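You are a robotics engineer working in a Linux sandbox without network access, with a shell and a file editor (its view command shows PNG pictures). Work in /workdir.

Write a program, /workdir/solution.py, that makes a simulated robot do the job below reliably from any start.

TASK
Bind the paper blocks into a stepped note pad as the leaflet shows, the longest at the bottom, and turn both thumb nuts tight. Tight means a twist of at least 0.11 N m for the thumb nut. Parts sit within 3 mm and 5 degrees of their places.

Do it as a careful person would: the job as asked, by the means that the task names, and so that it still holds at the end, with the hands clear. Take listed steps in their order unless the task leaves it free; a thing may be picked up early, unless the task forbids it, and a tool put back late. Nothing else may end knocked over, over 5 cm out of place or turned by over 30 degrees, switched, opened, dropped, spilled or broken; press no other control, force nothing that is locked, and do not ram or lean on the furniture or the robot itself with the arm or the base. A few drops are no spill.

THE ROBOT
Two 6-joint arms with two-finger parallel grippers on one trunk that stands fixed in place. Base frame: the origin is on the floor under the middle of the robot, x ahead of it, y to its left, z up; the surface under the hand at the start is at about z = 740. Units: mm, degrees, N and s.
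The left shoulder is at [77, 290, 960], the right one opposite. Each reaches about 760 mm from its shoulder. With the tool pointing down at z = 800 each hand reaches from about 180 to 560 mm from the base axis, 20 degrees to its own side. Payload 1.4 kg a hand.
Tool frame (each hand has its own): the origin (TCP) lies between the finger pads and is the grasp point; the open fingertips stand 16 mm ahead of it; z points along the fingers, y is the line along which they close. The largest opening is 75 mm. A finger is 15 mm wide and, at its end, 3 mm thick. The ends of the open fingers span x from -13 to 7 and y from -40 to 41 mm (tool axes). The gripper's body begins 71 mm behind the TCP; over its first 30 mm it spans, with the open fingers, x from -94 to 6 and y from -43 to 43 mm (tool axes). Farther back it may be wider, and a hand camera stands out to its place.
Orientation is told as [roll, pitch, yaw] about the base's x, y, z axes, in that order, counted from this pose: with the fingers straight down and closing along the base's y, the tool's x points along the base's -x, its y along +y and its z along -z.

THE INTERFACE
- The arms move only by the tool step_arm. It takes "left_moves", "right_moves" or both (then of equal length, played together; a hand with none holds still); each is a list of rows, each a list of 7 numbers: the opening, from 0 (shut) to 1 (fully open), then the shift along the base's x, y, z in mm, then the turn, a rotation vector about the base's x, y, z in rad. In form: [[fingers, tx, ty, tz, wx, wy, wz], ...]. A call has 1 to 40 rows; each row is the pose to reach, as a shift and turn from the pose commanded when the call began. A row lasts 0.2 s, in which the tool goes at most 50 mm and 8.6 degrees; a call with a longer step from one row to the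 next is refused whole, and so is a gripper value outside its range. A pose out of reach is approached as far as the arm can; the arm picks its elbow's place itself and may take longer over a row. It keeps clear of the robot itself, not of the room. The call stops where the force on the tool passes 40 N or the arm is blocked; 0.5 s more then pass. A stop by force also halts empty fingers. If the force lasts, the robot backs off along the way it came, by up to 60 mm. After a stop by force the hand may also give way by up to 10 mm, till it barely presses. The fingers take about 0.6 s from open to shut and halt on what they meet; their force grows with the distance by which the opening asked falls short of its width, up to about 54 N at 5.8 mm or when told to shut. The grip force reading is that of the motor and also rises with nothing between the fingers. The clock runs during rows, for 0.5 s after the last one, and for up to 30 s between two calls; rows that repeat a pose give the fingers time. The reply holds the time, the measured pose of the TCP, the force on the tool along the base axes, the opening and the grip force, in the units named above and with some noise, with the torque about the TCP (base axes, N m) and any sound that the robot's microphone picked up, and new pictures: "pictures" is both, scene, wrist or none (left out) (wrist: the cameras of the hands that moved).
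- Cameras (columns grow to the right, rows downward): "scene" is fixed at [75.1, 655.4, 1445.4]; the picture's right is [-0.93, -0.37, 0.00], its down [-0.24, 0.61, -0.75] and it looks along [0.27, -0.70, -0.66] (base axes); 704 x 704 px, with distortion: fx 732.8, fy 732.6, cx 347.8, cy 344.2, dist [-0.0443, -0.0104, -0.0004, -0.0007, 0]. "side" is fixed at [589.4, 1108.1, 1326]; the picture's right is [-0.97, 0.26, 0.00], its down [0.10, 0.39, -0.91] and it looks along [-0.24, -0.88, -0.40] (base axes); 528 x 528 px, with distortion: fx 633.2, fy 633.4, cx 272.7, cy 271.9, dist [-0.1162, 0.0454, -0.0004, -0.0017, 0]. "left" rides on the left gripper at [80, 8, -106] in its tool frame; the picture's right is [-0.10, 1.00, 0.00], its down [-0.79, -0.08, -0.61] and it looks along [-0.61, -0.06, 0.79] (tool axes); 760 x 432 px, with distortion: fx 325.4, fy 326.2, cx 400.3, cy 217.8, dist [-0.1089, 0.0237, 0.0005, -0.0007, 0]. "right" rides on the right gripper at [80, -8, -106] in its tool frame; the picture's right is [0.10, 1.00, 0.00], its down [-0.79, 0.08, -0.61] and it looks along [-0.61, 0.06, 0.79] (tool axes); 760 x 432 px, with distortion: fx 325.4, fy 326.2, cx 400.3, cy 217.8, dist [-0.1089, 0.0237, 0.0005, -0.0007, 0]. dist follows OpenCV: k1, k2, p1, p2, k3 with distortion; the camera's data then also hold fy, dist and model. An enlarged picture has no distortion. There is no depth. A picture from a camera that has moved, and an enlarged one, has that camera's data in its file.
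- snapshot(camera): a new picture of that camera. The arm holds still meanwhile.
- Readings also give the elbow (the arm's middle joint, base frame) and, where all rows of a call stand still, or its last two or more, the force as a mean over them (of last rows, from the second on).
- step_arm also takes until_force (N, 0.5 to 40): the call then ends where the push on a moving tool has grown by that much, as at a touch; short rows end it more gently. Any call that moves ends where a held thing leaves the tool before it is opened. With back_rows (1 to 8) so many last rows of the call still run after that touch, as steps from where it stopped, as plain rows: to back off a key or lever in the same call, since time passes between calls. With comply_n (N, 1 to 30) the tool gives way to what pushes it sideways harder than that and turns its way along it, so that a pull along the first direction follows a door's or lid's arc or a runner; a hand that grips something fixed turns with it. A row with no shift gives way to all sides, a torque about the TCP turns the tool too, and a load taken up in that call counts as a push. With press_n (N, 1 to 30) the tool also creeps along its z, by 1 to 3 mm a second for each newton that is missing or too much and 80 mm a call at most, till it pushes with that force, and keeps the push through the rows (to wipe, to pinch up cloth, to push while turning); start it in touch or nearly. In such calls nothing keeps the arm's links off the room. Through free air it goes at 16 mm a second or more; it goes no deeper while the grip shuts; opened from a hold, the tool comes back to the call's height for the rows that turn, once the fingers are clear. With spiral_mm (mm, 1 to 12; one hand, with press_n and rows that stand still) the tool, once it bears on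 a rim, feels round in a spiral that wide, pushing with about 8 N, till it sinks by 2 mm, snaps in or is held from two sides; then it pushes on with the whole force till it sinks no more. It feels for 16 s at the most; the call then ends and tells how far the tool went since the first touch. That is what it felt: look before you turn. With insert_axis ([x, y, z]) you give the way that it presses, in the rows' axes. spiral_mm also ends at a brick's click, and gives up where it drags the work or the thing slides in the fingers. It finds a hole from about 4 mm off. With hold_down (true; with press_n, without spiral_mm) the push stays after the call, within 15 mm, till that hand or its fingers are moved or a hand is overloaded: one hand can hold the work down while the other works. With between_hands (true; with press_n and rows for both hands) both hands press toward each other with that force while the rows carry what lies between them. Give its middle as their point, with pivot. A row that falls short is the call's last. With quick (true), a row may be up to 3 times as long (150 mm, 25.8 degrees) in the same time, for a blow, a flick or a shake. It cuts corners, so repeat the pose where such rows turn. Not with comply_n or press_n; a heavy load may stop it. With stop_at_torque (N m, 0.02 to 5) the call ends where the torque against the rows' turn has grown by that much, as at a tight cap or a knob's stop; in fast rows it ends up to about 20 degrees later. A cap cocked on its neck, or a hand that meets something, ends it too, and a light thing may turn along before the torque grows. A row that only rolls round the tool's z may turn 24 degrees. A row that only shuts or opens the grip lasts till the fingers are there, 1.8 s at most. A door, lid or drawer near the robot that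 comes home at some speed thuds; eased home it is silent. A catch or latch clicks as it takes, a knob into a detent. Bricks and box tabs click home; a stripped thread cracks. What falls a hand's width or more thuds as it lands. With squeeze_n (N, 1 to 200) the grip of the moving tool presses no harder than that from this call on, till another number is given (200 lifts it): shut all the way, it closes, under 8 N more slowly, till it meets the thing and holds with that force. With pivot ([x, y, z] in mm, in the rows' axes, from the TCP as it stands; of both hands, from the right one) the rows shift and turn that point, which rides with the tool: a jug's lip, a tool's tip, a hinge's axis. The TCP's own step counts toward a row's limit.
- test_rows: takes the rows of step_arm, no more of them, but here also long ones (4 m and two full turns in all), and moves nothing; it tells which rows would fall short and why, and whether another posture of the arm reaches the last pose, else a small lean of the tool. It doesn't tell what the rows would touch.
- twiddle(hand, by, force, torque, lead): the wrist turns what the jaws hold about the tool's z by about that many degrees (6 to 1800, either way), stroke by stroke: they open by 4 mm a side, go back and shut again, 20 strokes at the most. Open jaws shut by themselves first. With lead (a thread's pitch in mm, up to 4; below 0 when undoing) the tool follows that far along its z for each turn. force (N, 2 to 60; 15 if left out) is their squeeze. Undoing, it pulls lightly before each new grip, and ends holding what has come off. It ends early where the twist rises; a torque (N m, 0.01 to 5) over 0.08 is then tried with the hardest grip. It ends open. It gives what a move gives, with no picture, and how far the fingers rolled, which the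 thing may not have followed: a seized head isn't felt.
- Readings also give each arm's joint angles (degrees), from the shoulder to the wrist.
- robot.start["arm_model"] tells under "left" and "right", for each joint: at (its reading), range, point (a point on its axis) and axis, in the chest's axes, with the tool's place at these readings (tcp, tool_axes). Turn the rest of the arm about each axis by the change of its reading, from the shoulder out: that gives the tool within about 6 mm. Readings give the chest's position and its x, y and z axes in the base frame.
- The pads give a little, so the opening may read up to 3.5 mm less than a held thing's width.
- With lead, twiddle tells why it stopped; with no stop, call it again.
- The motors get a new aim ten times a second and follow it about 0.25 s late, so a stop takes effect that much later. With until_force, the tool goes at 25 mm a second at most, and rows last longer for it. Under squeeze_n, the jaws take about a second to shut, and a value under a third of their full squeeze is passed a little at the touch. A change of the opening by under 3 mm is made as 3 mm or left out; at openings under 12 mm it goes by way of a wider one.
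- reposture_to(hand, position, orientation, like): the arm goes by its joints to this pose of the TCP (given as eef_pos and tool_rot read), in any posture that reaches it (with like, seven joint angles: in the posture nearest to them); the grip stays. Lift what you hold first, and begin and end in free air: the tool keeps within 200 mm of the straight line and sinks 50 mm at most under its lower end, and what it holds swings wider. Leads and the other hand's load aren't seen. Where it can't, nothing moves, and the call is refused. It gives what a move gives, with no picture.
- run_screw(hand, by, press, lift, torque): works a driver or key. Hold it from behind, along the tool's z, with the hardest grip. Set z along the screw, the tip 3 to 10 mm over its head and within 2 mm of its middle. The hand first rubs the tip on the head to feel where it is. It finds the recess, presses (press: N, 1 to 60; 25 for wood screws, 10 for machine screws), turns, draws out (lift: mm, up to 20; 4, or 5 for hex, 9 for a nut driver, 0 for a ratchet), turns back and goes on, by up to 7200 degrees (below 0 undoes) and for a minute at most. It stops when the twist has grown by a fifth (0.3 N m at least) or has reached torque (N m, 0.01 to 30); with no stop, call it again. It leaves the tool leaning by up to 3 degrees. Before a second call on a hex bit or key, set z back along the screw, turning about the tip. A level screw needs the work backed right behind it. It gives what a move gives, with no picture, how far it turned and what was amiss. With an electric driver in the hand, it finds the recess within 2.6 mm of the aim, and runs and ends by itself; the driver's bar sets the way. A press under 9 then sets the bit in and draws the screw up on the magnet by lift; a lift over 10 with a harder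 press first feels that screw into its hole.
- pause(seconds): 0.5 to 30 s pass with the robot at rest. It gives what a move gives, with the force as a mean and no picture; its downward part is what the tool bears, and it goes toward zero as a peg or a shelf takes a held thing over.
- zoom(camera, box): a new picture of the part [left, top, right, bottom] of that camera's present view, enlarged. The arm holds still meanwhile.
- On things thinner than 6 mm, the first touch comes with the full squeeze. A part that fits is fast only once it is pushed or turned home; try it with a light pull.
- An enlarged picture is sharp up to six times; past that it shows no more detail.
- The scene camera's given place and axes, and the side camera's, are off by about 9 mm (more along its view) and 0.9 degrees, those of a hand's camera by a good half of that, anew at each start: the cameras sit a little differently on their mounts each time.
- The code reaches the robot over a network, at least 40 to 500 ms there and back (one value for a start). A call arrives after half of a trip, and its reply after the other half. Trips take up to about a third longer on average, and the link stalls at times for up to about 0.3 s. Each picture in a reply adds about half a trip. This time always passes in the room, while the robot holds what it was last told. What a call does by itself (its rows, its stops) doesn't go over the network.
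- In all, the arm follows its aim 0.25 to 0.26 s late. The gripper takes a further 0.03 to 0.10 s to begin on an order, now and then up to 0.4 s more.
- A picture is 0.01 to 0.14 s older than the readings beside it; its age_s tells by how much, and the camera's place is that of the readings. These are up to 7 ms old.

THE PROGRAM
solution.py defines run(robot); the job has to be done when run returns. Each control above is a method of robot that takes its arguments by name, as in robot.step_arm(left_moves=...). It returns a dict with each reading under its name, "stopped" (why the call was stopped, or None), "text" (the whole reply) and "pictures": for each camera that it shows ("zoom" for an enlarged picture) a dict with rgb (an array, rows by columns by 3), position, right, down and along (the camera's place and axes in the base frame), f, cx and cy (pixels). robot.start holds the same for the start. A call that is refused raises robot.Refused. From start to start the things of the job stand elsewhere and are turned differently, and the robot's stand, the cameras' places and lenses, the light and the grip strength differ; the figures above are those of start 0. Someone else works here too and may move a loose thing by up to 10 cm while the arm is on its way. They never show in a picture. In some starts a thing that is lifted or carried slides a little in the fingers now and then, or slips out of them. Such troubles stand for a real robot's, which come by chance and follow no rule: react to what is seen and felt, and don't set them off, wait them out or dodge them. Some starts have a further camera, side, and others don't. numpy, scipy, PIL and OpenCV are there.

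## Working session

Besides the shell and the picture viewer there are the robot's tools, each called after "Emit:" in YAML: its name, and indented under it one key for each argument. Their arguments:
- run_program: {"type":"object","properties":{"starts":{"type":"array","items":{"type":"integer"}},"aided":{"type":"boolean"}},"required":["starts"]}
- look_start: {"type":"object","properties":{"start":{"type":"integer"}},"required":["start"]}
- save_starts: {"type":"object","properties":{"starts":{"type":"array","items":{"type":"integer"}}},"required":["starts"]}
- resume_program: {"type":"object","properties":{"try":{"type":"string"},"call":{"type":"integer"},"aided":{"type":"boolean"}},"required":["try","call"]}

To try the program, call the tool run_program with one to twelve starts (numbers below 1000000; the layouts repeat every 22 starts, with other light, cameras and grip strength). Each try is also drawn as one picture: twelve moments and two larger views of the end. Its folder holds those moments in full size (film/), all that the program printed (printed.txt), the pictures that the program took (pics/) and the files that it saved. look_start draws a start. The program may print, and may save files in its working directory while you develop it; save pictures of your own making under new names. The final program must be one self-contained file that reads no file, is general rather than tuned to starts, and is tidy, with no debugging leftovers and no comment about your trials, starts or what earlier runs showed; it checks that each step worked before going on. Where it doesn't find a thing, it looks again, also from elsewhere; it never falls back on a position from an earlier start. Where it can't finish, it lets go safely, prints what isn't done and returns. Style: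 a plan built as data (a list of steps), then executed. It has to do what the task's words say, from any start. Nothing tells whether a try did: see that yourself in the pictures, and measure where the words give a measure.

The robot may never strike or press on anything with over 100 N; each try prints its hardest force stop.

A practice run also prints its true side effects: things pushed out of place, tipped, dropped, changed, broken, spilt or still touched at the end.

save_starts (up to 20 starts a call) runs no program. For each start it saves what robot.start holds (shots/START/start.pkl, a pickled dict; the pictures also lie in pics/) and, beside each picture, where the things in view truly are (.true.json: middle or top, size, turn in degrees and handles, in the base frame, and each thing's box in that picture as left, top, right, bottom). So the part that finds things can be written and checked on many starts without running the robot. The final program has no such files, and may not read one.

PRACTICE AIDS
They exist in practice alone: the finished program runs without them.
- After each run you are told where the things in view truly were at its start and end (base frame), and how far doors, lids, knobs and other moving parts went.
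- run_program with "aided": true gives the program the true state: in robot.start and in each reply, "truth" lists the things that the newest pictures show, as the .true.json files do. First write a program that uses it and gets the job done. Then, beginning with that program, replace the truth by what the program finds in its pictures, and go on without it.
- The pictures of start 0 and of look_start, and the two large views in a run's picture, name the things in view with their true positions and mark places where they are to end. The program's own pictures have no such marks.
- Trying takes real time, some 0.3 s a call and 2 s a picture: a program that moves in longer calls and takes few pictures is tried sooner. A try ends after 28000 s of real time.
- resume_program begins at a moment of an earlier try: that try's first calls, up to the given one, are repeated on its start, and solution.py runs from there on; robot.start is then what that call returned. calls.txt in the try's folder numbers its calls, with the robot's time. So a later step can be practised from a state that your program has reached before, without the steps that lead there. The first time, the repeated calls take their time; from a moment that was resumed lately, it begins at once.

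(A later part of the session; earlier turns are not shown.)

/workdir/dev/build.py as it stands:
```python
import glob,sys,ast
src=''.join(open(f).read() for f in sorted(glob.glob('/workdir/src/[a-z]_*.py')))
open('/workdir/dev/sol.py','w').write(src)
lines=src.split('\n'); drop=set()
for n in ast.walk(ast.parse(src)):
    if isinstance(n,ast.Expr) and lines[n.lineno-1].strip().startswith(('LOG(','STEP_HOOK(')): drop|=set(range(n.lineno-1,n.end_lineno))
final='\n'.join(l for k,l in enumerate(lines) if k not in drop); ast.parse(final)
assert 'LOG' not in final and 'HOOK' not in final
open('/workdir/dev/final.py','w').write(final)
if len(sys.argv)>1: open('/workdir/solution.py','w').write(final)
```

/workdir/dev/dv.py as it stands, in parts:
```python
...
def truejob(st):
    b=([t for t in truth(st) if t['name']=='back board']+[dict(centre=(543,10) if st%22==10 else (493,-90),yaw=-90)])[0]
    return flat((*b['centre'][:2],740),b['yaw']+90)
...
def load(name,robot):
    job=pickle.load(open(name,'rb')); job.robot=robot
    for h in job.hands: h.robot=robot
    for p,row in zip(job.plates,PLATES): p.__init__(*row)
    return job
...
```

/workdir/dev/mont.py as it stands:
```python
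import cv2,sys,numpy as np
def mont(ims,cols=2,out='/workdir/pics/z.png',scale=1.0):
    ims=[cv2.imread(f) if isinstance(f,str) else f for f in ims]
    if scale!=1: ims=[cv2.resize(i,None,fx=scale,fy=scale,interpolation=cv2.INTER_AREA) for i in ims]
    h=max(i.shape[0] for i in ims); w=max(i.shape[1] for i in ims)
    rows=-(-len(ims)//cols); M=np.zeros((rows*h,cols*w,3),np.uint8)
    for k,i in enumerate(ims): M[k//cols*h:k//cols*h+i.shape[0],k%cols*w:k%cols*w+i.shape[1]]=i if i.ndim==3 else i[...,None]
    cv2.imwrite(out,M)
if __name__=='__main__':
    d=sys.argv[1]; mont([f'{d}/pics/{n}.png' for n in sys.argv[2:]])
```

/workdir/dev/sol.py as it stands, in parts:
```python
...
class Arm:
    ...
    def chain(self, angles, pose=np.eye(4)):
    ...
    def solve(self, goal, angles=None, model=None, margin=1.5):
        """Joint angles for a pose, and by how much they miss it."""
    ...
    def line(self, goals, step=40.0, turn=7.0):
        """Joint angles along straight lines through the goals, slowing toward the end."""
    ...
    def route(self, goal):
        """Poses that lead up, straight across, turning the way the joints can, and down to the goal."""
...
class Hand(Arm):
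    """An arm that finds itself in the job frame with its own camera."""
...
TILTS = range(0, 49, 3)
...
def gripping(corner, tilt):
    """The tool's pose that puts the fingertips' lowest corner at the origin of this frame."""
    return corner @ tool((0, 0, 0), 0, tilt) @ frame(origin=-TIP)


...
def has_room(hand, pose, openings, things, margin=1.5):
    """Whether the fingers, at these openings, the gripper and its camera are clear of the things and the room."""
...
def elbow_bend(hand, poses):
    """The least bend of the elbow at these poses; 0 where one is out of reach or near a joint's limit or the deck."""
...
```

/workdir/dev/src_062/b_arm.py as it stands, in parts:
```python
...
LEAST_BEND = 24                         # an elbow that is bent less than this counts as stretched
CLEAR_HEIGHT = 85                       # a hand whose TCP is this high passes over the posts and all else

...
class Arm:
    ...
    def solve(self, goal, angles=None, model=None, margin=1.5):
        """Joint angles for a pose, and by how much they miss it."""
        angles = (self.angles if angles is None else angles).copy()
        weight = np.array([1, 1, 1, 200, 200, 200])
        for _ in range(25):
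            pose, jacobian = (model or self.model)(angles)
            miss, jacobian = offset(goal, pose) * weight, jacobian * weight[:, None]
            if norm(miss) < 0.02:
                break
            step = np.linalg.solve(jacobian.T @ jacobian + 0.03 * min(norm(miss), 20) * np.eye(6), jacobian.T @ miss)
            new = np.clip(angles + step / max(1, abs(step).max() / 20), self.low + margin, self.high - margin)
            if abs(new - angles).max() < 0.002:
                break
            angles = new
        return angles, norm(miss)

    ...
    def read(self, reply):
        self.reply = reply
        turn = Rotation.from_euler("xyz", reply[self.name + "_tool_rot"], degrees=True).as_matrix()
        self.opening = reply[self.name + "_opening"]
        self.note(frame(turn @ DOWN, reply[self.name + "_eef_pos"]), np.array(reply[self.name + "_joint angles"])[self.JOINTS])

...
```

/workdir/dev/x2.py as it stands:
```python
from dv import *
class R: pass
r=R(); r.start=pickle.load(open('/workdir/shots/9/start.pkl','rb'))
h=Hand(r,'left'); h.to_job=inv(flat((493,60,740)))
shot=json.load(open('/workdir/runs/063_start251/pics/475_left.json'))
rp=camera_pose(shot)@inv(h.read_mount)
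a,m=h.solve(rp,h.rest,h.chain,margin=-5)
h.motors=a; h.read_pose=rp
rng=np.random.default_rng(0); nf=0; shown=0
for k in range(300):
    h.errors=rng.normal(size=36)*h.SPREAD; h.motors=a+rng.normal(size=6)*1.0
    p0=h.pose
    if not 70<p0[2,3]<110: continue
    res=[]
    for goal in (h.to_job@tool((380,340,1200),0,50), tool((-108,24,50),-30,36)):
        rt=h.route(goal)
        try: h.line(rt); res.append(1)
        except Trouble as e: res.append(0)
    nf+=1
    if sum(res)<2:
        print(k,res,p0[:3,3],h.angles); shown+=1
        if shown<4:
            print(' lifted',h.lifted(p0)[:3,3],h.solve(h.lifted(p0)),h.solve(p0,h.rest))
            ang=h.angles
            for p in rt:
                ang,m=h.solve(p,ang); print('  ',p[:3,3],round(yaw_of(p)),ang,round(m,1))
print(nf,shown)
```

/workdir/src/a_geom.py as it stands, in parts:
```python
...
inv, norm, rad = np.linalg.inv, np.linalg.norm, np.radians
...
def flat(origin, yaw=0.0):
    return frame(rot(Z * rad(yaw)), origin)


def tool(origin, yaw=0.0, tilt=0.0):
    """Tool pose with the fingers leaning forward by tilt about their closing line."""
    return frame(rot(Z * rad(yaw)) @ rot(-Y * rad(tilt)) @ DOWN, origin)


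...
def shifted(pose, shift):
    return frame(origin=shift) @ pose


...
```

```bash
cd /workdir/dev && cat > x3.py <<'E'
from dv import *
class R: pass
r=R(); r.start=pickle.load(open('/workdir/shots/9/start.pkl','rb'))
for n in('left','right'):
    h=Hand(r,n)
    print(h.points, h.axes)
    for e in range(2,40,2):
        a=np.array([17,77,e,81,52,-64.]); print(e,round(np.linalg.det(h.chain(a)[1]*np.array([1,1,1,200,200,200])[:,None]),1),end='; ')
    print()
# elbow angles seen in earlier runs
import glob
for d in sorted(glob.glob('/workdir/runs/05[5-9]*')+glob.glob('/workdir/runs/06[01]*')):
    if not os.path.exists(d+'/rec.pkl'): continue
    f=open(d+'/rec.pkl','rb'); pickle.load(f); lo=[]
    try:
        while 1:
            n,k,q=pickle.load(f)
            if isinstance(q,dict) and 'left_joint angles' in q: lo.append(min(q['left_joint angles'][3],q['right_joint angles'][3]))
    except EOFError: pass
    if lo: print(os.path.basename(d),min(lo),end=' | ')
E
python3 x3.py; grep -n "solve(" ../src/*.py
```

```text
[[  59.9  300.1  919.1]
 [  78.   291.7  960. ]
 [ 103.6  279.8 1222.5]
 [ 329.   175.2 1266. ]
 [ 363.8  159.1 1191.4]
 [ 327.6  176.2 1156.7]] [[ 0.    0.   -1.  ]
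 [ 0.42  0.91  0.  ]
 [ 0.42  0.91  0.  ]
 [ 0.42  0.91  0.  ]
 [ 0.91 -0.42 -0.02]
 [ 0.01 -0.02  1.  ]]
2 -1284.6; 4 -1070.4; 6 -853.6; 8 -634.7; 10 -414.4; 12 -193.3; 14 27.9; 16 248.5; 18 467.9; 20 685.4; 22 900.5; 24 1112.4; 26 1320.5; 28 1524.3; 30 1723.1; 32 1916.5; 34 2103.7; 36 2284.5; 38 2458.1; 
[[  59.9 -299.9  919.1]
 [  77.2 -289.9  960. ]
 [ 132.2 -258.2 1216.2]
 [ 350.  -132.6 1194.9]
 [ 384.6 -112.6 1121.2]
 [ 350.5 -132.  1085.7]] [[ 0.    0.    1.  ]
 [-0.5   0.87  0.  ]
 [-0.5   0.87  0.  ]
 [-0.5   0.87  0.  ]
 [-0.87 -0.5  -0.01]
 [ 0.    0.01 -1.  ]]
2 1285.0; 4 1070.9; 6 854.1; 8 635.3; 10 415.0; 12 194.0; 14 -27.2; 16 -247.8; 18 -467.1; 20 -684.6; 22 -899.7; 24 -1111.5; 26 -1319.6; 28 -1523.4; 30 -1722.2; 32 -1915.6; 34 -2102.8; 36 -2283.6; 38 -2457.2; 
055_start177 51.0 | 056_start179 49.0 | 057_start0 46.0 | 057_start1 45.1 | 057_start11 44.1 | 057_start12 56.4 | 057_start13 37.7 | 057_start2 43.2 | 057_start4 45.3 | 057_start5 53.8 | 057_start6 50.0 | 057_start7 51.4 | 057_start8 54.5 | 057_start9 42.5 | 058_start177 49.9 | 059_start177 45.9 | 060_start202 32.5 | 060_start203 42.4 | 060_start204 34.8 | 060_start205 43.5 | 060_start206 36.0 | 060_start207 45.1 | 060_start208 31.3 | 060_start209 41.2 | 060_start210 45.0 | 060_start211 46.2 | 060_start212 44.4 | 060_start213 46.2 | 061_start214 40.7 | 061_start215 47.2 | 061_start216 46.2 | 061_start217 38.3 | 061_start218 35.2 | 061_start219 44.2 | 061_start220 46.4 | 061_start221 38.4 | 061_start222 40.2 | 061_start223 35.7 | 061_start234 41.3 | 061_start235 43.9 | ../src/b_arm.py:68:    def solve(self, goal, angles=None, model=None, margin=1.5):
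../src/b_arm.py:77:            step = np.linalg.solve(jacobian.T @ jacobian + 0.03 * min(norm(miss), 20) * np.eye(6), jacobian.T @ miss)
../src/b_arm.py:111:        motors = self.solve(read_pose, guess, self.chain, margin=-5)[0]
../src/b_arm.py:199:                angles = angles + np.r_[np.linalg.solve(np.r_[lever, [[0, 1, 1, 1]]], miss), 0, 0]
../src/b_arm.py:207:        axis = self.model(self.solve(goal)[0])[1][3:, 1]
../src/b_arm.py:222:                angles, miss = self.solve(moved(pose, change * part), angles)
../src/b_arm.py:235:        x, _, z = apply(self.chain(self.solve(pose, self.rest)[0])[0], self.read_mount[:3, 3])
../src/b_arm.py:238:            angles, miss = self.solve(pose, self.rest)
../src/b_arm.py:247:        first, last = self.solve(start)[0], self.solve(end, self.rest)[0]
../src/c_view.py:178:            change = np.linalg.solve(scaled @ slope + trust, scaled @ target - trust @ away)
../src/g_room.py:62:        angles, miss = hand.solve(pose, angles, margin=4)
```

```bash
cd /workdir && python3 - <<'E'
p='src/b_arm.py'; s=open(p).read()
old='''        angles = (self.angles if angles is None else angles).copy()
        weight ='''
new='''        angles = self.angles if angles is None else angles
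        angles = angles + BENDING * max(LEAST_BEND + 6 - angles[2], 0)      # a stretched elbow could be solved the wrong way
        weight ='''
assert old in s; s=s.replace(old,new)
old='''CLEAR_HEIGHT = 85 '''
new='''BENDING = np.array([0, -0.5, 1, -0.5, 0, 0])        # bends the elbow and keeps the hand's lean
CLEAR_HEIGHT = 85 '''
assert s.count(old)==1; s=s.replace(old,new)
open(p,'w').write(s)
E
python3 dev/build.py && cd dev && python3 x2.py; sed -n 1,75p ../src/f_parts.py; sed -n 1,30p ../src/d_jig.py
```

```text
103 0


# ---------------------------------------------------------------- the parts
# A part's frame: origin in the middle of its underside, x toward its holes, z up.

HOLE_RADIUS, HOLE_INSET, WIDTH, LABEL = 3.25, 10.5, 56, (-26.4, 2.2, -22.3, 22.3)
NUT_RADIUS, NUT_HEIGHT, COLLAR_RADIUS, COLLAR_HEIGHT = 8, 15, 5.5, 5
NUTS_PLACE = (POST_X - 9, POST_X + 9, -POST_Y - 9, POST_Y + 9, 30, POST_TOP + NUT_HEIGHT + 3)
NUT_PROFILE = np.array([(2.6, 0, 0), (5.5, 0, 0), (5.5, 0, 4), (7.85, 0, 5), (7.85, 0, 14), (7.0, 0, 15)])
BRASS, NUT_CORNER, FALLEN_CORNER = (0.09, -0.56), flat((-2, 0, 5.5)), flat((-2, 0, 1.5))
PLATES = [          # from the bottom up: name, length, thickness, tint, and whether it has a label
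    ("purple paper block", 134, 3, (0.08, 0.68)), ("blue paper block", 126, 3, (-0.41, 0.62)),
    ("teal paper block", 118, 3, (-0.72, 0.30)), ("green paper block", 110, 3, (-0.51, -0.04)),
    ("yellow paper block", 102, 3, (0.02, -0.46)), ("orange paper block", 94, 3, (0.32, -0.27)),
    ("red paper block", 86, 3, (0.58, 0.19)), ("pink paper block", 78, 3, (0.19, 0.38)),
    ("front cover", 70, 2, (0.09, -0.12), True), ("binding bar", 22, 5, (0.14, -0.17))]


def rectangle(box, count):
    """The edges round a box's top, with so many points on each."""
    top = corners(box)[4:]
    return np.vstack([segment(top[k - 1], top[k], norm(top[k] - top[k - 1]) / count) for k in range(4)])


class Part:
    pose = None             # where it was last seen
    mounted = False         # whether it is on the posts
    tried = ()              # the hands and tilts with which it has been reached for
    ways = (0,)             # the turns that leave its outline alike but not the part
    shaken = False          # whether it may have fallen over
    tumble = 0              # by how many degrees it has; its frame stays upright all the same


class Plate(Part):
    """A paper block, the cover or the bar: a flat box with two holes."""
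    squeeze, lean, smooth = 10, 10, True

    def __init__(self, name, length, thickness, tint, label=False):
        self.name, self.length, self.thickness = name, length, thickness
        self.box = (-length / 2, length / 2, -WIDTH / 2, WIDTH / 2, 0, thickness)
        self.two_way = length < WIDTH           # the bar has its holes along its middle
        self.headings, self.ways = (range(0, 180, 6), (0,)) if self.two_way else (range(0, 360, 6), (0, 180))
        self.holes = X * (0 if self.two_way else length / 2 - HOLE_INSET)
        self.spots = self.holes + grid([0], (POST_Y, -POST_Y), [thickness])
        self.marks = np.vstack([ring(spot, HOLE_RADIUS, 64 if self.two_way else 12) for spot in self.spots])
        face = grid(np.linspace(-1, 1, 2 if self.two_way else 7) * (length / 2 - 3.5), np.linspace(-24.5, 24.5, 7), [thickness])
        self.patches = [(tint, face)]
        if label:
            self.marks = np.vstack([self.marks, rectangle((*LABEL, 0, thickness), 8)])
            self.patches = [(tint, face[face[:, 0] > 9]), (WHITE, grid((-20, -5), (-15, -5, 5, 15), [thickness]))]
        self.outline = np.vstack([rectangle(self.box, 12), self.marks[::5 if self.two_way else 1]])
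        self.close_range = corners(self.box)
        self.around = rectangle(np.add(self.box, (-4, 4, -4, 4, 0, 0)), 6)[:, :3]

    def features(self, eye):
        """Its four sides and its marks."""
        return np.split(self.outline, (12, 24, 36, 48))

    def edges(self, eye):
        edges = np.vstack([box_edges(self.box, 1.5), self.marks])
        return edges[~hidden(edges[:, :3], eye, self.box)]

    def grips(self, rough):
        """Ways to hold it: cost, frame of the fingertips' lowest corner, width held, and turns that leave it alike."""
        if self.two_way:
            along = range(-19, 14, 4) if rough else [-3]
            return [(cost + dear + abs(x + 3) / 2, flat((0, 0, 0), yaw) @ flat((x, 0, -depth)), width, (0, 180))
                    for dear, yaws, width, xs in ((0, (0, 180), WIDTH, [-2.5]), (30, (90, -90), self.length, along))
                    for yaw in yaws for x in xs for cost, depth in ((0, 2), (2, -0.7), (25, -2))]
        depths = ((0, 4.5), (25, 1.5), (50, -0.6))
        square = [(cost + 0.25 * abs(x + 4) + 0.5 * max(0, x - self.holes[0] + 25), flat((x, 0, -depth)), WIDTH, (0,))
                  for x in np.arange(-28, 21, 4.0) if x > 6 - self.length / 2 for cost, depth in depths]
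        backward = [(cost + 60, flat((x, 0, -depth), 180), WIDTH, (0,)) for x in (-10, 4, 18) for cost, depth in depths]
        askew = [(cost + 70, flat((x, 0, -depth), 16 * way) @ frame(rot(X * rad(3 * way))), WIDTH + 4, (0,))
                 for x in (-16, -28) for cost, depth in depths[:2] for way in (1, -1) if rough]


# ---------------------------------------------------------------- the jig
# Job frame: origin on the table under the middle of the back board, x toward the posts, z up.

TABLE_HEIGHT = 740
MAT, MAT_TOP, TABLE_FRONT = (-183, 106, -330, 330), 0.85, -203
RACK, RACK_TOP, RAIL_TOP, RAILS = (-143, 80, 68, 304), 4, 14, (72, 19, -74, -89, -128)
LEAFLET_FOOT, LEAFLET_HALF, LEAFLET_LEAN, WALL = 101.5, 210, rad(27), -488
BOARD = (-72, 72, -30, 30, 0, 8)
POST_X, POST_Y, POST_TOP, POST_RADIUS = 59, 20, 46, 2.4


def jig_boxes():
    boxes = [BOARD]
    for way in (1, -1):
        span = sorted((way * RACK[2], way * RACK[3]))
        boxes += [(*RACK[:2], *span, 0, RACK_TOP)] + [(x - 3, x + 3, *span, RACK_TOP, RAIL_TOP) for x in RAILS]
        boxes += [(-40, 40, *sorted((way * 30.4, way * 41.5)), 0, 7.6), (*sorted((way * 72.4, way * 83.5)), -20, 20, 0, 7.6)]
    return boxes


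def jig_lines():
    outline = corners((*MAT, MAT_TOP, MAT_TOP))[:4]
    lines = [box_edges(box, 4 if abs(box[2]) < 60 else 8) for box in JIG_BOXES]
    lines += [segment(outline[k - 1], outline[k], 8) for k in range(4)]
    lines += [segment((TABLE_FRONT, -400, 0), (TABLE_FRONT, 400, 0), 10)]
    lines += [segment((x, -315, MAT_TOP), (x, 315, MAT_TOP), 6, RIDGE) for x in np.arange(-158.4, 93, 50)]
    lines += [segment((-167, y, MAT_TOP), (93, y, MAT_TOP), 6, RIDGE) for y in np.arange(-285.2, 315, 50)]
    lines = np.vstack(lines)
```

```bash
cd /workdir/dev && nproc && cat > x4.py <<'E'
import os; os.environ['OMP_NUM_THREADS']='1'; os.environ['OPENBLAS_NUM_THREADS']='1'
from dv import *
from multiprocessing import Pool
class R: pass
def one(seed):
    rng=np.random.default_rng(seed); st=seed%22
    r=R(); r.start=pickle.load(open(f'/workdir/shots/{st}/start.pkl','rb'))
    h=Hand(r,('left','right')[rng.integers(2)]); h.to_job=inv(truejob(st)); h.errors=rng.normal(size=36)*h.SPREAD*0.8
    def pick():
        for _ in range(3000):
            if rng.random()<.5: p=(59,0,rng.uniform(8,45)); yaw=rng.choice([0,90,-90,180,rng.uniform(-100,100)])
            else: p=(rng.uniform(-230,80),rng.uniform(-380,380),rng.uniform(1,20)); yaw=rng.uniform(-180,180)
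            g=gripping(flat(p,yaw),rng.choice(list(TILTS)))
            if has_room(h,g,[30],[]) and elbow_bend(h,[g])>LEAST_BEND and elbow_bend(h,[shifted(g,Z*20)])>LEAST_BEND: return g
    out=[]
    for k in range(12):
        a,b=pick(),pick()
        if a is None or b is None: continue
        ang,m=h.solve(shifted(a,Z*rng.choice([0,30,50])),h.rest); h.motors=ang
        for kind,goal in (('pick',shifted(b,Z*20)),('park',h.to_job@tool((380,20+320*h.way,1200),0,50))):
            try:
                path=h.line(h.route(goal)); jump=abs(np.diff(np.array([h.angles]+path),axis=0)).max(); out.append((1,kind,jump,seed,k,h.name,ang,h.solve(goal,h.rest)[0]))
            except Trouble: out.append((0,kind,0,seed,k,h.name,ang,h.solve(goal,h.rest)[0]))
    return out
if __name__=='__main__':
    res=sum(Pool(4).map(one,range(int(sys.argv[1]))),[])
    bad=[x for x in res if not x[0]]; print(len(res),len(bad),'jumps>25:',sum(x[2]>25 for x in res))
    for x in bad[:25]: print(*x[1:])
    for x in sorted(res,key=lambda x:-x[2])[:6]: print('jump',*x[1:])
E
time python3 x4.py 220
```

```text
2
5280 0 jumps>25: 118
jump pick 45.85628800741932 92 0 left [ 19.57  30.8  107.81  30.56 101.75  38.7 ] [10.78 73.67 36.72 69.97 91.15 27.66]
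jump park 38.66273312137336 61 4 left [ 29.87  79.26  16.66  55.99  53.96 -46.59] [-15.45 -11.24  78.29  65.31  80.05  -5.68]
jump park 38.30829528093115 111 11 left [ 28.82  79.35  15.74  75.8   65.59 -59.94] [-10.69 -14.1   77.6   67.92  77.87  -8.07]
jump pick 37.08515436455079 86 3 right [ 41.48  31.75 130.68 -21.37  74.94 -18.79] [ 47.62  72.85  34.17  56.36  78.29 -34.17]
jump park 35.682375984740055 176 5 left [ 28.4   81.61  11.79  76.14  71.25 -57.58] [-7.09 -1.57 66.16 66.95 89.27 -4.04]
jump park 35.38984452139721 97 7 left [ 18.78  77.14  16.7   77.23  63.46 -66.  ] [-10.81  -7.6   75.15  66.82  85.12  -5.65]
real	9m30.567s
user	18m19.947s
sys	0m0.722s
```

```bash
cd /workdir && python3 dev/build.py final && diff dev/final_062.py solution.py; python3 -m py_compile solution.py && cp solution.py dev/final_064.py && md5sum solution.py
```

```text
103a104
> BENDING = np.array([0, -0.5, 1, -0.5, 0, 0])        # bends the elbow and keeps the hand's lean
167c168,169
<         angles = (self.angles if angles is None else angles).copy()
---
>         angles = self.angles if angles is None else angles
>         angles = angles + BENDING * max(LEAST_BEND + 6 - angles[2], 0)      # a stretched elbow could be solved the wrong way
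23c6b470de8b67373d32f357a2dbd216  solution.py
```

Emit:
run_program:
  starts: [251,261,262,263,264,265,266,267,268,269,270,271]

```text
start 251: the program ran to its end; ended at 1315 s after 722 calls; force stops 0; side effects: none; picture: runs/064_start251/film.png
truly, at the start (base frame, mm): purple paper block middle [522.0, 163.0, 755.0], turned -89.0 degrees; blue paper block middle [526.0, -125.0, 755.0], turned -91.0 degrees; teal paper block middle [530.0, -45.0, 755.0], turned -89.0 degrees; green paper block middle [534.0, 246.0, 755.0], turned -91.0 degrees; yellow paper block middle [538.0, -209.0, 755.0], turned -89.0 degrees; orange paper block middle [385.0, 165.0, 755.0], turned -91.0 degrees; red paper block middle [392.0, -135.0, 755.0], turned -89.0 degrees; pink paper block middle [550.0, 328.0, 755.0], turned -91.0 degrees; front cover middle [397.0, 246.0, 755.0], turned -89.0 degrees; binding bar middle [500.0, -168.0, 754.0], turned -1.0 degrees; thumb nut middle [385.0, 84.0, 747.0], turned -143.0 degrees; thumb nut middle [329.0, 48.0, 747.0], turned 58.0 degrees; back board middle [493.0, 60.0, 763.0], turned -90.0 degrees; green tape roll middle [455.0, 450.0, 747.0], turned -90.0 degrees; leaflet middle [691.0, 60.0, 873.0], turned -90.0 degrees; red tape roll middle [552.0, 450.0, 747.0], turned -90.0 degrees
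truly, at the end (base frame, mm): purple paper block middle [495.0, 60.0, 749.0], turned -89.0 degrees; blue paper block middle [500.0, 60.0, 752.0], turned -89.0 degrees; teal paper block middle [504.0, 60.0, 755.0], turned -89.0 degrees; green paper block middle [507.0, 61.0, 758.0], turned -89.0 degrees; yellow paper block middle [511.0, 60.0, 761.0], turned -89.0 degrees; orange paper block middle [515.0, 61.0, 764.0], turned -89.0 degrees; red paper block middle [519.0, 60.0, 767.0], turned -89.0 degrees; pink paper block middle [524.0, 61.0, 770.0], turned -90.0 degrees; front cover middle [528.0, 61.0, 773.0], turned -90.0 degrees; binding bar middle [552.0, 61.0, 776.0], turned 90.0 degrees; thumb nut middle [551.0, 81.0, 786.0], turned 121.0 degrees; thumb nut middle [552.0, 41.0, 786.0], turned -31.0 degrees
done

start 261: the program ran to its end; ended at 1531 s after 741 calls; force stops 0; side effects: none; picture: runs/064_start261/film.png
truly, at the start (base frame, mm): purple paper block middle [572.0, 163.0, 755.0], turned -89.0 degrees; blue paper block middle [576.0, -125.0, 755.0], turned -91.0 degrees; teal paper block middle [580.0, -45.0, 755.0], turned -89.0 degrees; green paper block middle [584.0, 246.0, 755.0], turned -91.0 degrees; yellow paper block middle [589.0, -209.0, 755.0], turned -91.0 degrees; orange paper block middle [435.0, 165.0, 755.0], turned -91.0 degrees; red paper block middle [439.0, -126.0, 755.0], turned -90.0 degrees; pink paper block middle [600.0, 328.0, 755.0], turned -91.0 degrees; front cover middle [447.0, 246.0, 755.0], turned -89.0 degrees; binding bar middle [506.0, -163.0, 746.0], turned -55.0 degrees; thumb nut middle [385.0, 15.0, 747.0], turned -73.0 degrees; thumb nut middle [392.0, 92.0,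 747.0], turned -14.0 degrees; back board middle [543.0, 60.0, 763.0], turned -90.0 degrees; green tape roll middle [505.0, 450.0, 747.0], turned -90.0 degrees
truly, at the end (base frame, mm): purple paper block middle [546.0, 61.0, 749.0], turned -89.0 degrees; blue paper block middle [550.0, 60.0, 752.0], turned -89.0 degrees; teal paper block middle [554.0, 61.0, 755.0], turned -90.0 degrees; green paper block middle [557.0, 61.0, 758.0], turned -90.0 degrees; yellow paper block middle [562.0, 61.0, 761.0], turned -90.0 degrees; orange paper block middle [566.0, 60.0, 764.0], turned -90.0 degrees; red paper block middle [570.0, 60.0, 767.0], turned -90.0 degrees; pink paper block middle [573.0, 61.0, 770.0], turned -89.0 degrees; front cover middle [577.0, 61.0, 773.0], turned -90.0 degrees; binding bar middle [601.0, 62.0, 776.0], turned -90.0 degrees; thumb nut middle [602.0, 41.0, 786.0], turned -170.0 degrees; thumb nut middle [601.0, 81.0, 786.0], turned -111.0 degrees
done

start 262: the program ran to its end; ended at 1303 s after 679 calls; force stops 0; side effects: none; picture: runs/064_start262/film.png
truly, at the start (base frame, mm): purple paper block middle [522.0, 113.0, 755.0], turned -89.0 degrees; blue paper block middle [522.0, -176.0, 755.0], turned -91.0 degrees; teal paper block middle [530.0, -95.0, 755.0], turned -89.0 degrees; green paper block middle [522.0, 192.0, 755.0], turned -95.0 degrees; yellow paper block middle [538.0, -259.0, 755.0], turned -89.0 degrees; orange paper block middle [385.0, 115.0, 755.0], turned -91.0 degrees; red paper block middle [389.0, -176.0, 755.0], turned -89.0 degrees; pink paper block middle [550.0, 278.0, 755.0], turned -91.0 degrees; front cover middle [397.0, 196.0, 755.0], turned -89.0 degrees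; binding bar middle [330.0, -224.0, 742.0], turned 90.0 degrees; thumb nut middle [349.0, 22.0, 747.0], turned 53.0 degrees; thumb nut middle [328.0, -36.0, 747.0], turned 61.0 degrees; blue tape roll middle [390.0, 475.0, 747.0], turned -90.0 degrees; yellow tape roll middle [395.0, 565.0, 747.0], turned -90.0 degrees; green tape roll middle [455.0, 400.0, 747.0], turned -90.0 degrees; wooden core middle [479.0, 472.0, 761.0], turned -90.0 degrees
truly, at the end (base frame, mm): purple paper block middle [495.0, 10.0, 749.0], turned -90.0 degrees; blue paper block middle [499.0, 10.0, 752.0], turned -89.0 degrees; teal paper block middle [504.0, 10.0, 755.0], turned -90.0 degrees; green paper block middle [508.0, 10.0, 758.0], turned -90.0 degrees; yellow paper block middle [511.0, 10.0, 761.0], turned -90.0 degrees; orange paper block middle [515.0, 10.0, 764.0], turned -90.0 degrees; red paper block middle [520.0, 10.0, 767.0], turned -90.0 degrees; pink paper block middle [524.0, 11.0, 770.0], turned -90.0 degrees; front cover middle [528.0, 11.0, 773.0], turned -90.0 degrees; binding bar middle [552.0, 11.0, 776.0], turned 90.0 degrees; thumb nut middle [551.0, 31.0, 786.0], turned -47.0 degrees; thumb nut middle [552.0, -9.0, 786.0], turned 24.0 degrees
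done

start 263: the program ran to its end; ended at 1369 s after 680 calls; force stops 0; side effects: none; picture: runs/064_start263/film.png
truly, at the start (base frame, mm): purple paper block middle [522.0, 113.0, 755.0], turned -89.0 degrees; blue paper block middle [526.0, -175.0, 755.0], turned -91.0 degrees; teal paper block middle [530.0, -95.0, 755.0], turned -89.0 degrees; green paper block middle [534.0, 196.0, 755.0], turned -91.0 degrees; yellow paper block middle [538.0, -259.0, 755.0], turned -89.0 degrees; orange paper block middle [385.0, 115.0, 755.0], turned -91.0 degrees; red paper block middle [389.0, -176.0, 755.0], turned -89.0 degrees; pink paper block middle [549.0, 276.0, 755.0], turned -90.0 degrees; front cover middle [397.0, 196.0, 755.0], turned -89.0 degrees; binding bar middle [349.0, -53.0, 751.0], turned -59.0 degrees; thumb nut middle [389.0, 34.0, 747.0], turned 54.0 degrees; thumb nut middle [345.0, 39.0, 747.0], turned -155.0 degrees; back board middle [493.0, 10.0, 763.0], turned -90.0 degrees; green tape roll middle [455.0, 400.0, 747.0], turned -90.0 degrees; leaflet middle [691.0, 10.0, 873.0], turned -90.0 degrees; blue tape roll middle [390.0, 475.0, 747.0], turned -90.0 degrees
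truly, at the end (base frame, mm): purple paper block middle [496.0, 10.0, 749.0], turned -89.0 degrees; blue paper block middle [500.0, 10.0, 752.0], turned -89.0 degrees; teal paper block middle [504.0, 10.0, 755.0], turned -89.0 degrees; green paper block middle [507.0, 10.0, 758.0], turned -89.0 degrees; yellow paper block middle [511.0, 11.0, 761.0], turned -89.0 degrees; orange paper block middle [515.0, 11.0, 764.0], turned -89.0 degrees; red paper block middle [519.0, 11.0, 767.0], turned -89.0 degrees; pink paper block middle [524.0, 11.0, 770.0], turned -90.0 degrees; front cover middle [528.0, 11.0, 773.0], turned -90.0 degrees; binding bar middle [552.0, 11.0, 776.0], turned 90.0 degrees; thumb nut middle [551.0, 31.0, 786.0], turned -53.0 degrees; thumb nut middle [552.0, -9.0, 786.0], turned 99.0 degrees
done

start 264: the program ran to its end; ended at 1560 s after 695 calls; force stops 0; side effects: none; picture: runs/064_start264/film.png
truly, at the start (base frame, mm): purple paper block middle [472.0, 113.0, 755.0], turned -89.0 degrees; blue paper block middle [476.0, -175.0, 755.0], turned -91.0 degrees; teal paper block middle [480.0, -95.0, 755.0], turned -89.0 degrees; green paper block middle [471.0, 194.0, 755.0], turned -90.0 degrees; yellow paper block middle [491.0, -255.0, 755.0], turned -88.0 degrees; orange paper block middle [335.0, 115.0, 755.0], turned -91.0 degrees; red paper block middle [339.0, -176.0, 755.0], turned -89.0 degrees; pink paper block middle [500.0, 278.0, 755.0], turned -91.0 degrees; front cover middle [347.0, 196.0, 755.0], turned -89.0 degrees; binding bar middle [281.0, 36.0, 742.0], turned -114.0 degrees; thumb nut middle [345.0, 34.0, 747.0], turned -123.0 degrees; thumb nut middle [289.0, -27.0,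 747.0], turned -112.0 degrees; back board middle [443.0, 10.0, 763.0], turned -90.0 degrees; green tape roll middle [405.0, 400.0, 747.0], turned -90.0 degrees; leaflet middle [641.0, 10.0, 873.0], turned -90.0 degrees; red tape roll middle [502.0, 400.0, 747.0], turned -90.0 degrees
truly, at the end (base frame, mm): purple paper block middle [446.0, 10.0, 749.0], turned -89.0 degrees; blue paper block middle [449.0, 10.0, 752.0], turned -89.0 degrees; teal paper block middle [454.0, 10.0, 755.0], turned -89.0 degrees; green paper block middle [457.0, 10.0, 758.0], turned -89.0 degrees; yellow paper block middle [461.0, 10.0, 761.0], turned -89.0 degrees; orange paper block middle [465.0, 11.0, 764.0], turned -90.0 degrees; red paper block middle [469.0, 11.0, 767.0], turned -90.0 degrees; pink paper block middle [473.0, 11.0, 770.0], turned -90.0 degrees; front cover middle [477.0, 11.0, 773.0], turned -90.0 degrees; binding bar middle [501.0, 11.0, 776.0], turned 90.0 degrees; thumb nut middle [501.0, 31.0, 786.0], turned 130.0 degrees; thumb nut middle [502.0, -9.0, 786.0], turned 168.0 degrees
done

start 265: the program ran to its end; ended at 1419 s after 724 calls; force stops 0; side effects: none; picture: runs/064_start265/film.png
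truly, at the start (base frame, mm): purple paper block middle [522.0, 113.0, 755.0], turned -89.0 degrees; blue paper block middle [526.0, -175.0, 755.0], turned -91.0 degrees; teal paper block middle [530.0, -95.0, 755.0], turned -89.0 degrees; green paper block middle [534.0, 196.0, 755.0], turned -91.0 degrees; yellow paper block middle [538.0, -259.0, 755.0], turned -89.0 degrees; orange paper block middle [385.0, 115.0, 755.0], turned -91.0 degrees; red paper block middle [389.0, -176.0, 755.0], turned -89.0 degrees; pink paper block middle [551.0, 287.0, 755.0], turned -91.0 degrees; front cover middle [397.0, 196.0, 755.0], turned -89.0 degrees; binding bar middle [361.0, -16.0, 742.0], turned -143.0 degrees; thumb nut middle [315.0, 48.0, 747.0], turned -88.0 degrees; thumb nut middle [301.0, -56.0, 747.0], turned -61.0 degrees; back board middle [493.0, 10.0, 763.0], turned -90.0 degrees; green tape roll middle [455.0, 400.0, 747.0], turned -90.0 degrees; red tape roll middle [552.0, 400.0, 747.0], turned -90.0 degrees; blue tape roll middle [390.0, 475.0, 747.0], turned -90.0 degrees
truly, at the end (base frame, mm): purple paper block middle [495.0, 9.0, 749.0], turned -89.0 degrees; blue paper block middle [500.0, 9.0, 752.0], turned -89.0 degrees; teal paper block middle [504.0, 9.0, 755.0], turned -88.0 degrees; green paper block middle [508.0, 10.0, 758.0], turned -90.0 degrees; yellow paper block middle [512.0, 10.0, 761.0], turned -90.0 degrees; orange paper block middle [516.0, 9.0, 764.0], turned -89.0 degrees; red paper block middle [520.0, 10.0, 767.0], turned -89.0 degrees; pink paper block middle [524.0, 10.0, 770.0], turned -89.0 degrees; front cover middle [528.0, 10.0, 773.0], turned -90.0 degrees; binding bar middle [552.0, 11.0, 776.0], turned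 -90.0 degrees; thumb nut middle [552.0, 31.0, 786.0], turned -178.0 degrees; thumb nut middle [552.0, -9.0, 786.0], turned -92.0 degrees
done

start 266: the program ran to its end; ended at 1339 s after 714 calls; force stops 0; side effects: none; picture: runs/064_start266/film.png
truly, at the start (base frame, mm): purple paper block middle [522.0, 63.0, 755.0], turned -89.0 degrees; blue paper block middle [526.0, -225.0, 755.0], turned -91.0 degrees; teal paper block middle [530.0, -145.0, 755.0], turned -89.0 degrees; green paper block middle [534.0, 146.0, 755.0], turned -91.0 degrees; yellow paper block middle [538.0, -309.0, 755.0], turned -89.0 degrees; orange paper block middle [385.0, 65.0, 755.0], turned -91.0 degrees; red paper block middle [389.0, -226.0, 755.0], turned -89.0 degrees; pink paper block middle [552.0, 235.0, 755.0], turned -92.0 degrees; front cover middle [397.0, 146.0, 755.0], turned -89.0 degrees; binding bar middle [340.0, -136.0, 750.0], turned -25.0 degrees; thumb nut middle [381.0, -38.0, 747.0], turned -160.0 degrees; thumb nut middle [337.0, -37.0, 747.0], turned 76.0 degrees; back board middle [493.0, -40.0, 763.0], turned -90.0 degrees; green tape roll middle [455.0, 350.0, 747.0], turned -90.0 degrees; blue tape roll middle [390.0, 425.0, 747.0], turned -90.0 degrees; leaflet middle [691.0, -40.0, 873.0], turned -90.0 degrees
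truly, at the end (base frame, mm): purple paper block middle [496.0, -40.0, 749.0], turned -89.0 degrees; blue paper block middle [499.0, -40.0, 752.0], turned -89.0 degrees; teal paper block middle [503.0, -39.0, 755.0], turned -89.0 degrees; green paper block middle [507.0, -40.0, 758.0], turned -89.0 degrees; yellow paper block middle [512.0, -39.0, 761.0], turned -89.0 degrees; orange paper block middle [515.0, -39.0, 764.0], turned -89.0 degrees; red paper block middle [520.0, -39.0, 767.0], turned -89.0 degrees; pink paper block middle [523.0, -39.0, 770.0], turned -90.0 degrees; front cover middle [527.0, -39.0, 773.0], turned -90.0 degrees; binding bar middle [551.0, -39.0, 776.0], turned -90.0 degrees; thumb nut middle [552.0, -59.0, 786.0], turned 157.0 degrees; thumb nut middle [552.0, -19.0, 786.0], turned 32.0 degrees
done

start 267: the program ran to its end; ended at 1669 s after 718 calls; force stops 0; side effects: none; picture: runs/064_start267/film.png
truly, at the start (base frame, mm): purple paper block middle [555.0, -254.0, 755.0], turned -134.0 degrees; blue paper block middle [354.0, -460.0, 755.0], turned -136.0 degrees; teal paper block middle [414.0, -407.0, 755.0], turned -134.0 degrees; green paper block middle [623.0, -203.0, 755.0], turned -136.0 degrees; yellow paper block middle [313.0, -537.0, 755.0], turned -134.0 degrees; orange paper block middle [459.0, -156.0, 755.0], turned -136.0 degrees; red paper block middle [256.0, -364.0, 755.0], turned -134.0 degrees; pink paper block middle [689.0, -157.0, 755.0], turned -135.0 degrees; front cover middle [525.0, -107.0, 755.0], turned -134.0 degrees; binding bar middle [357.0, -278.0, 742.0], turned 134.0 degrees; thumb nut middle [388.0, -191.0, 747.0], turned 49.0 degrees; thumb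 nut middle [294.0, -224.0, 747.0], turned -163.0 degrees; back board middle [462.0, -306.0, 763.0], turned -135.0 degrees; leaflet middle [602.0, -446.0, 873.0], turned -135.0 degrees
truly, at the end (base frame, mm): purple paper block middle [464.0, -307.0, 749.0], turned -135.0 degrees; blue paper block middle [467.0, -311.0, 752.0], turned -135.0 degrees; teal paper block middle [469.0, -314.0, 755.0], turned -134.0 degrees; green paper block middle [472.0, -316.0, 758.0], turned -135.0 degrees; yellow paper block middle [475.0, -320.0, 761.0], turned -134.0 degrees; orange paper block middle [477.0, -322.0, 764.0], turned -134.0 degrees; red paper block middle [480.0, -325.0, 767.0], turned -134.0 degrees; pink paper block middle [484.0, -327.0, 770.0], turned -135.0 degrees; front cover middle [487.0, -330.0, 773.0], turned -135.0 degrees; binding bar middle [504.0, -347.0, 776.0], turned 44.0 degrees; thumb nut middle [518.0, -333.0, 786.0], turned 21.0 degrees; thumb nut middle [490.0, -362.0, 786.0], turned 171.0 degrees
done

start 268: the program ran to its end; ended at 1546 s after 764 calls; force stops 0; side effects: none; picture: runs/064_start268/film.png
truly, at the start (base frame, mm): purple paper block middle [572.0, 163.0, 755.0], turned -89.0 degrees; blue paper block middle [573.0, -128.0, 755.0], turned -96.0 degrees; teal paper block middle [580.0, -45.0, 755.0], turned -89.0 degrees; green paper block middle [584.0, 246.0, 755.0], turned -91.0 degrees; yellow paper block middle [588.0, -209.0, 755.0], turned -89.0 degrees; orange paper block middle [435.0, 165.0, 755.0], turned -91.0 degrees; red paper block middle [440.0, -139.0, 755.0], turned -92.0 degrees; pink paper block middle [600.0, 328.0, 755.0], turned -91.0 degrees; front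 cover middle [447.0, 301.0, 755.0], turned -87.0 degrees; binding bar middle [424.0, 107.0, 750.0], turned 107.0 degrees; thumb nut middle [391.0, 23.0, 747.0], turned -63.0 degrees; thumb nut middle [362.0, 70.0, 747.0], turned 60.0 degrees; back board middle [543.0, 60.0, 763.0], turned -90.0 degrees; green tape roll middle [505.0, 450.0, 747.0], turned -90.0 degrees; blue tape roll middle [440.0, 525.0, 747.0], turned -90.0 degrees; red tape roll middle [602.0, 450.0, 747.0], turned -90.0 degrees
truly, at the end (base frame, mm): purple paper block middle [546.0, 61.0, 749.0], turned -89.0 degrees; blue paper block middle [550.0, 61.0, 752.0], turned -89.0 degrees; teal paper block middle [554.0, 61.0, 755.0], turned -90.0 degrees; green paper block middle [558.0, 61.0, 758.0], turned -90.0 degrees; yellow paper block middle [562.0, 61.0, 761.0], turned -90.0 degrees; orange paper block middle [566.0, 61.0, 764.0], turned -90.0 degrees; red paper block middle [570.0, 61.0, 767.0], turned -90.0 degrees; pink paper block middle [574.0, 61.0, 770.0], turned -90.0 degrees; front cover middle [578.0, 61.0, 773.0], turned -89.0 degrees; binding bar middle [602.0, 61.0, 776.0], turned 90.0 degrees; thumb nut middle [601.0, 81.0, 786.0], turned -157.0 degrees; thumb nut middle [602.0, 41.0, 786.0], turned -34.0 degrees
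could not put the binding bar on the posts: the binding bar slipped out of the left hand
done

start 269: the program ran to its end; ended at 1450 s after 724 calls; force stops 0; side effects: none; picture: runs/064_start269/film.png
truly, at the start (base frame, mm): purple paper block middle [572.0, 163.0, 755.0], turned -89.0 degrees; blue paper block middle [571.0, -124.0, 755.0], turned -93.0 degrees; teal paper block middle [580.0, -45.0, 755.0], turned -89.0 degrees; green paper block middle [570.0, 250.0, 755.0], turned -90.0 degrees; yellow paper block middle [588.0, -209.0, 755.0], turned -89.0 degrees; orange paper block middle [434.0, 169.0, 755.0], turned -90.0 degrees; red paper block middle [439.0, -126.0, 755.0], turned -89.0 degrees; pink paper block middle [600.0, 328.0, 755.0], turned -91.0 degrees; front cover middle [447.0, 246.0, 755.0], turned -89.0 degrees; binding bar middle [395.0, 12.0, 742.0], turned -147.0 degrees; thumb nut middle [395.0, 70.0, 747.0], turned 33.0 degrees; thumb nut middle [361.0, 114.0, 747.0], turned -17.0 degrees; back board middle [543.0, 60.0, 763.0], turned -90.0 degrees; green tape roll middle [505.0, 450.0, 747.0], turned -90.0 degrees; blue tape roll middle [440.0, 525.0, 747.0], turned -90.0 degrees; wooden core middle [529.0, 522.0, 761.0], turned -90.0 degrees
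truly, at the end (base frame, mm): purple paper block middle [546.0, 60.0, 749.0], turned -89.0 degrees; blue paper block middle [550.0, 60.0, 752.0], turned -89.0 degrees; teal paper block middle [554.0, 61.0, 755.0], turned -90.0 degrees; green paper block middle [558.0, 60.0, 758.0], turned -89.0 degrees; yellow paper block middle [562.0, 60.0, 761.0], turned -89.0 degrees; orange paper block middle [566.0, 60.0, 764.0], turned -89.0 degrees; red paper block middle [570.0, 61.0, 767.0], turned -89.0 degrees; pink paper block middle [575.0, 61.0, 770.0], turned -89.0 degrees; front cover middle [578.0, 61.0, 773.0], turned -90.0 degrees; binding bar middle [602.0, 61.0, 776.0], turned -90.0 degrees; thumb nut middle [602.0, 81.0, 786.0], turned -50.0 degrees; thumb nut middle [602.0, 41.0, 786.0], turned -94.0 degrees
done

start 270: the program ran to its end; ended at 1473 s after 742 calls; force stops 0; side effects: none; picture: runs/064_start270/film.png
truly, at the start (base frame, mm): purple paper block middle [572.0, 163.0, 755.0], turned -89.0 degrees; blue paper block middle [576.0, -125.0, 755.0], turned -91.0 degrees; teal paper block middle [580.0, -45.0, 755.0], turned -89.0 degrees; green paper block middle [584.0, 246.0, 755.0], turned -91.0 degrees; yellow paper block middle [588.0, -209.0, 755.0], turned -89.0 degrees; orange paper block middle [435.0, 165.0, 755.0], turned -91.0 degrees; red paper block middle [439.0, -126.0, 755.0], turned -89.0 degrees; pink paper block middle [600.0, 328.0, 755.0], turned -91.0 degrees; front cover middle [447.0, 246.0, 755.0], turned -89.0 degrees; binding bar middle [405.0, -193.0, 754.0], turned -2.0 degrees; thumb nut middle [389.0, 91.0, 747.0], turned -117.0 degrees; thumb nut middle [377.0, 27.0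, 747.0], turned 143.0 degrees; blue tape roll middle [440.0, 525.0, 747.0], turned -90.0 degrees; yellow tape roll middle [445.0, 615.0, 747.0], turned -90.0 degrees; wooden core middle [529.0, 522.0, 761.0], turned -90.0 degrees; wooden core middle [529.0, 598.0, 761.0], turned -90.0 degrees
truly, at the end (base frame, mm): purple paper block middle [546.0, 60.0, 749.0], turned -89.0 degrees; blue paper block middle [549.0, 60.0, 752.0], turned -89.0 degrees; teal paper block middle [553.0, 61.0, 755.0], turned -90.0 degrees; green paper block middle [558.0, 61.0, 758.0], turned -90.0 degrees; yellow paper block middle [561.0, 61.0, 761.0], turned -90.0 degrees; orange paper block middle [565.0, 61.0, 764.0], turned -90.0 degrees; red paper block middle [569.0, 61.0, 767.0], turned -90.0 degrees; pink paper block middle [574.0, 61.0, 770.0], turned -90.0 degrees; front cover middle [578.0, 61.0, 773.0], turned -90.0 degrees; binding bar middle [602.0, 61.0, 776.0], turned 90.0 degrees; thumb nut middle [601.0, 81.0, 786.0], turned 146.0 degrees; thumb nut middle [602.0, 41.0, 786.0], turned 46.0 degrees
done

start 271: the program ran to its end; ended at 1543 s after 681 calls; force stops 0; side effects: none; picture: runs/064_start271/film.png
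truly, at the start (base frame, mm): purple paper block middle [522.0, 163.0, 755.0], turned -89.0 degrees; blue paper block middle [526.0, -125.0, 755.0], turned -91.0 degrees; teal paper block middle [530.0, -45.0, 755.0], turned -89.0 degrees; green paper block middle [534.0, 246.0, 755.0], turned -91.0 degrees; yellow paper block middle [538.0, -209.0, 755.0], turned -89.0 degrees; orange paper block middle [385.0, 165.0, 755.0], turned -91.0 degrees; red paper block middle [389.0, -126.0, 755.0], turned -89.0 degrees; pink paper block middle [550.0, 328.0, 755.0], turned -91.0 degrees; front cover middle [397.0, 246.0, 755.0], turned -89.0 degrees; binding bar middle [439.0, -166.0, 752.0], turned -120.0 degrees; thumb nut middle [364.0, 37.0, 747.0], turned -18.0 degrees; thumb nut middle [363.0, 77.0, 747.0], turned -178.0 degrees; back board middle [493.0, 60.0, 763.0], turned -90.0 degrees; green tape roll middle [455.0, 450.0, 747.0], turned -90.0 degrees; leaflet middle [691.0, 73.0, 873.0], turned -90.0 degrees; red tape roll middle [552.0, 450.0, 747.0], turned -90.0 degrees
truly, at the end (base frame, mm): purple paper block middle [496.0, 61.0, 749.0], turned -90.0 degrees; blue paper block middle [499.0, 60.0, 752.0], turned -89.0 degrees; teal paper block middle [503.0, 61.0, 755.0], turned -89.0 degrees; green paper block middle [508.0, 61.0, 758.0], turned -90.0 degrees; yellow paper block middle [511.0, 61.0, 761.0], turned -89.0 degrees; orange paper block middle [515.0, 61.0, 764.0], turned -90.0 degrees; red paper block middle [519.0, 61.0, 767.0], turned -90.0 degrees; pink paper block middle [524.0, 61.0, 770.0], turned -90.0 degrees; front cover middle [528.0, 62.0, 773.0], turned -90.0 degrees; binding bar middle [552.0, 62.0, 776.0], turned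 -90.0 degrees; thumb nut middle [551.0, 81.0, 786.0], turned -106.0 degrees; thumb nut middle [552.0, 41.0, 786.0], turned 97.0 degrees
done
```

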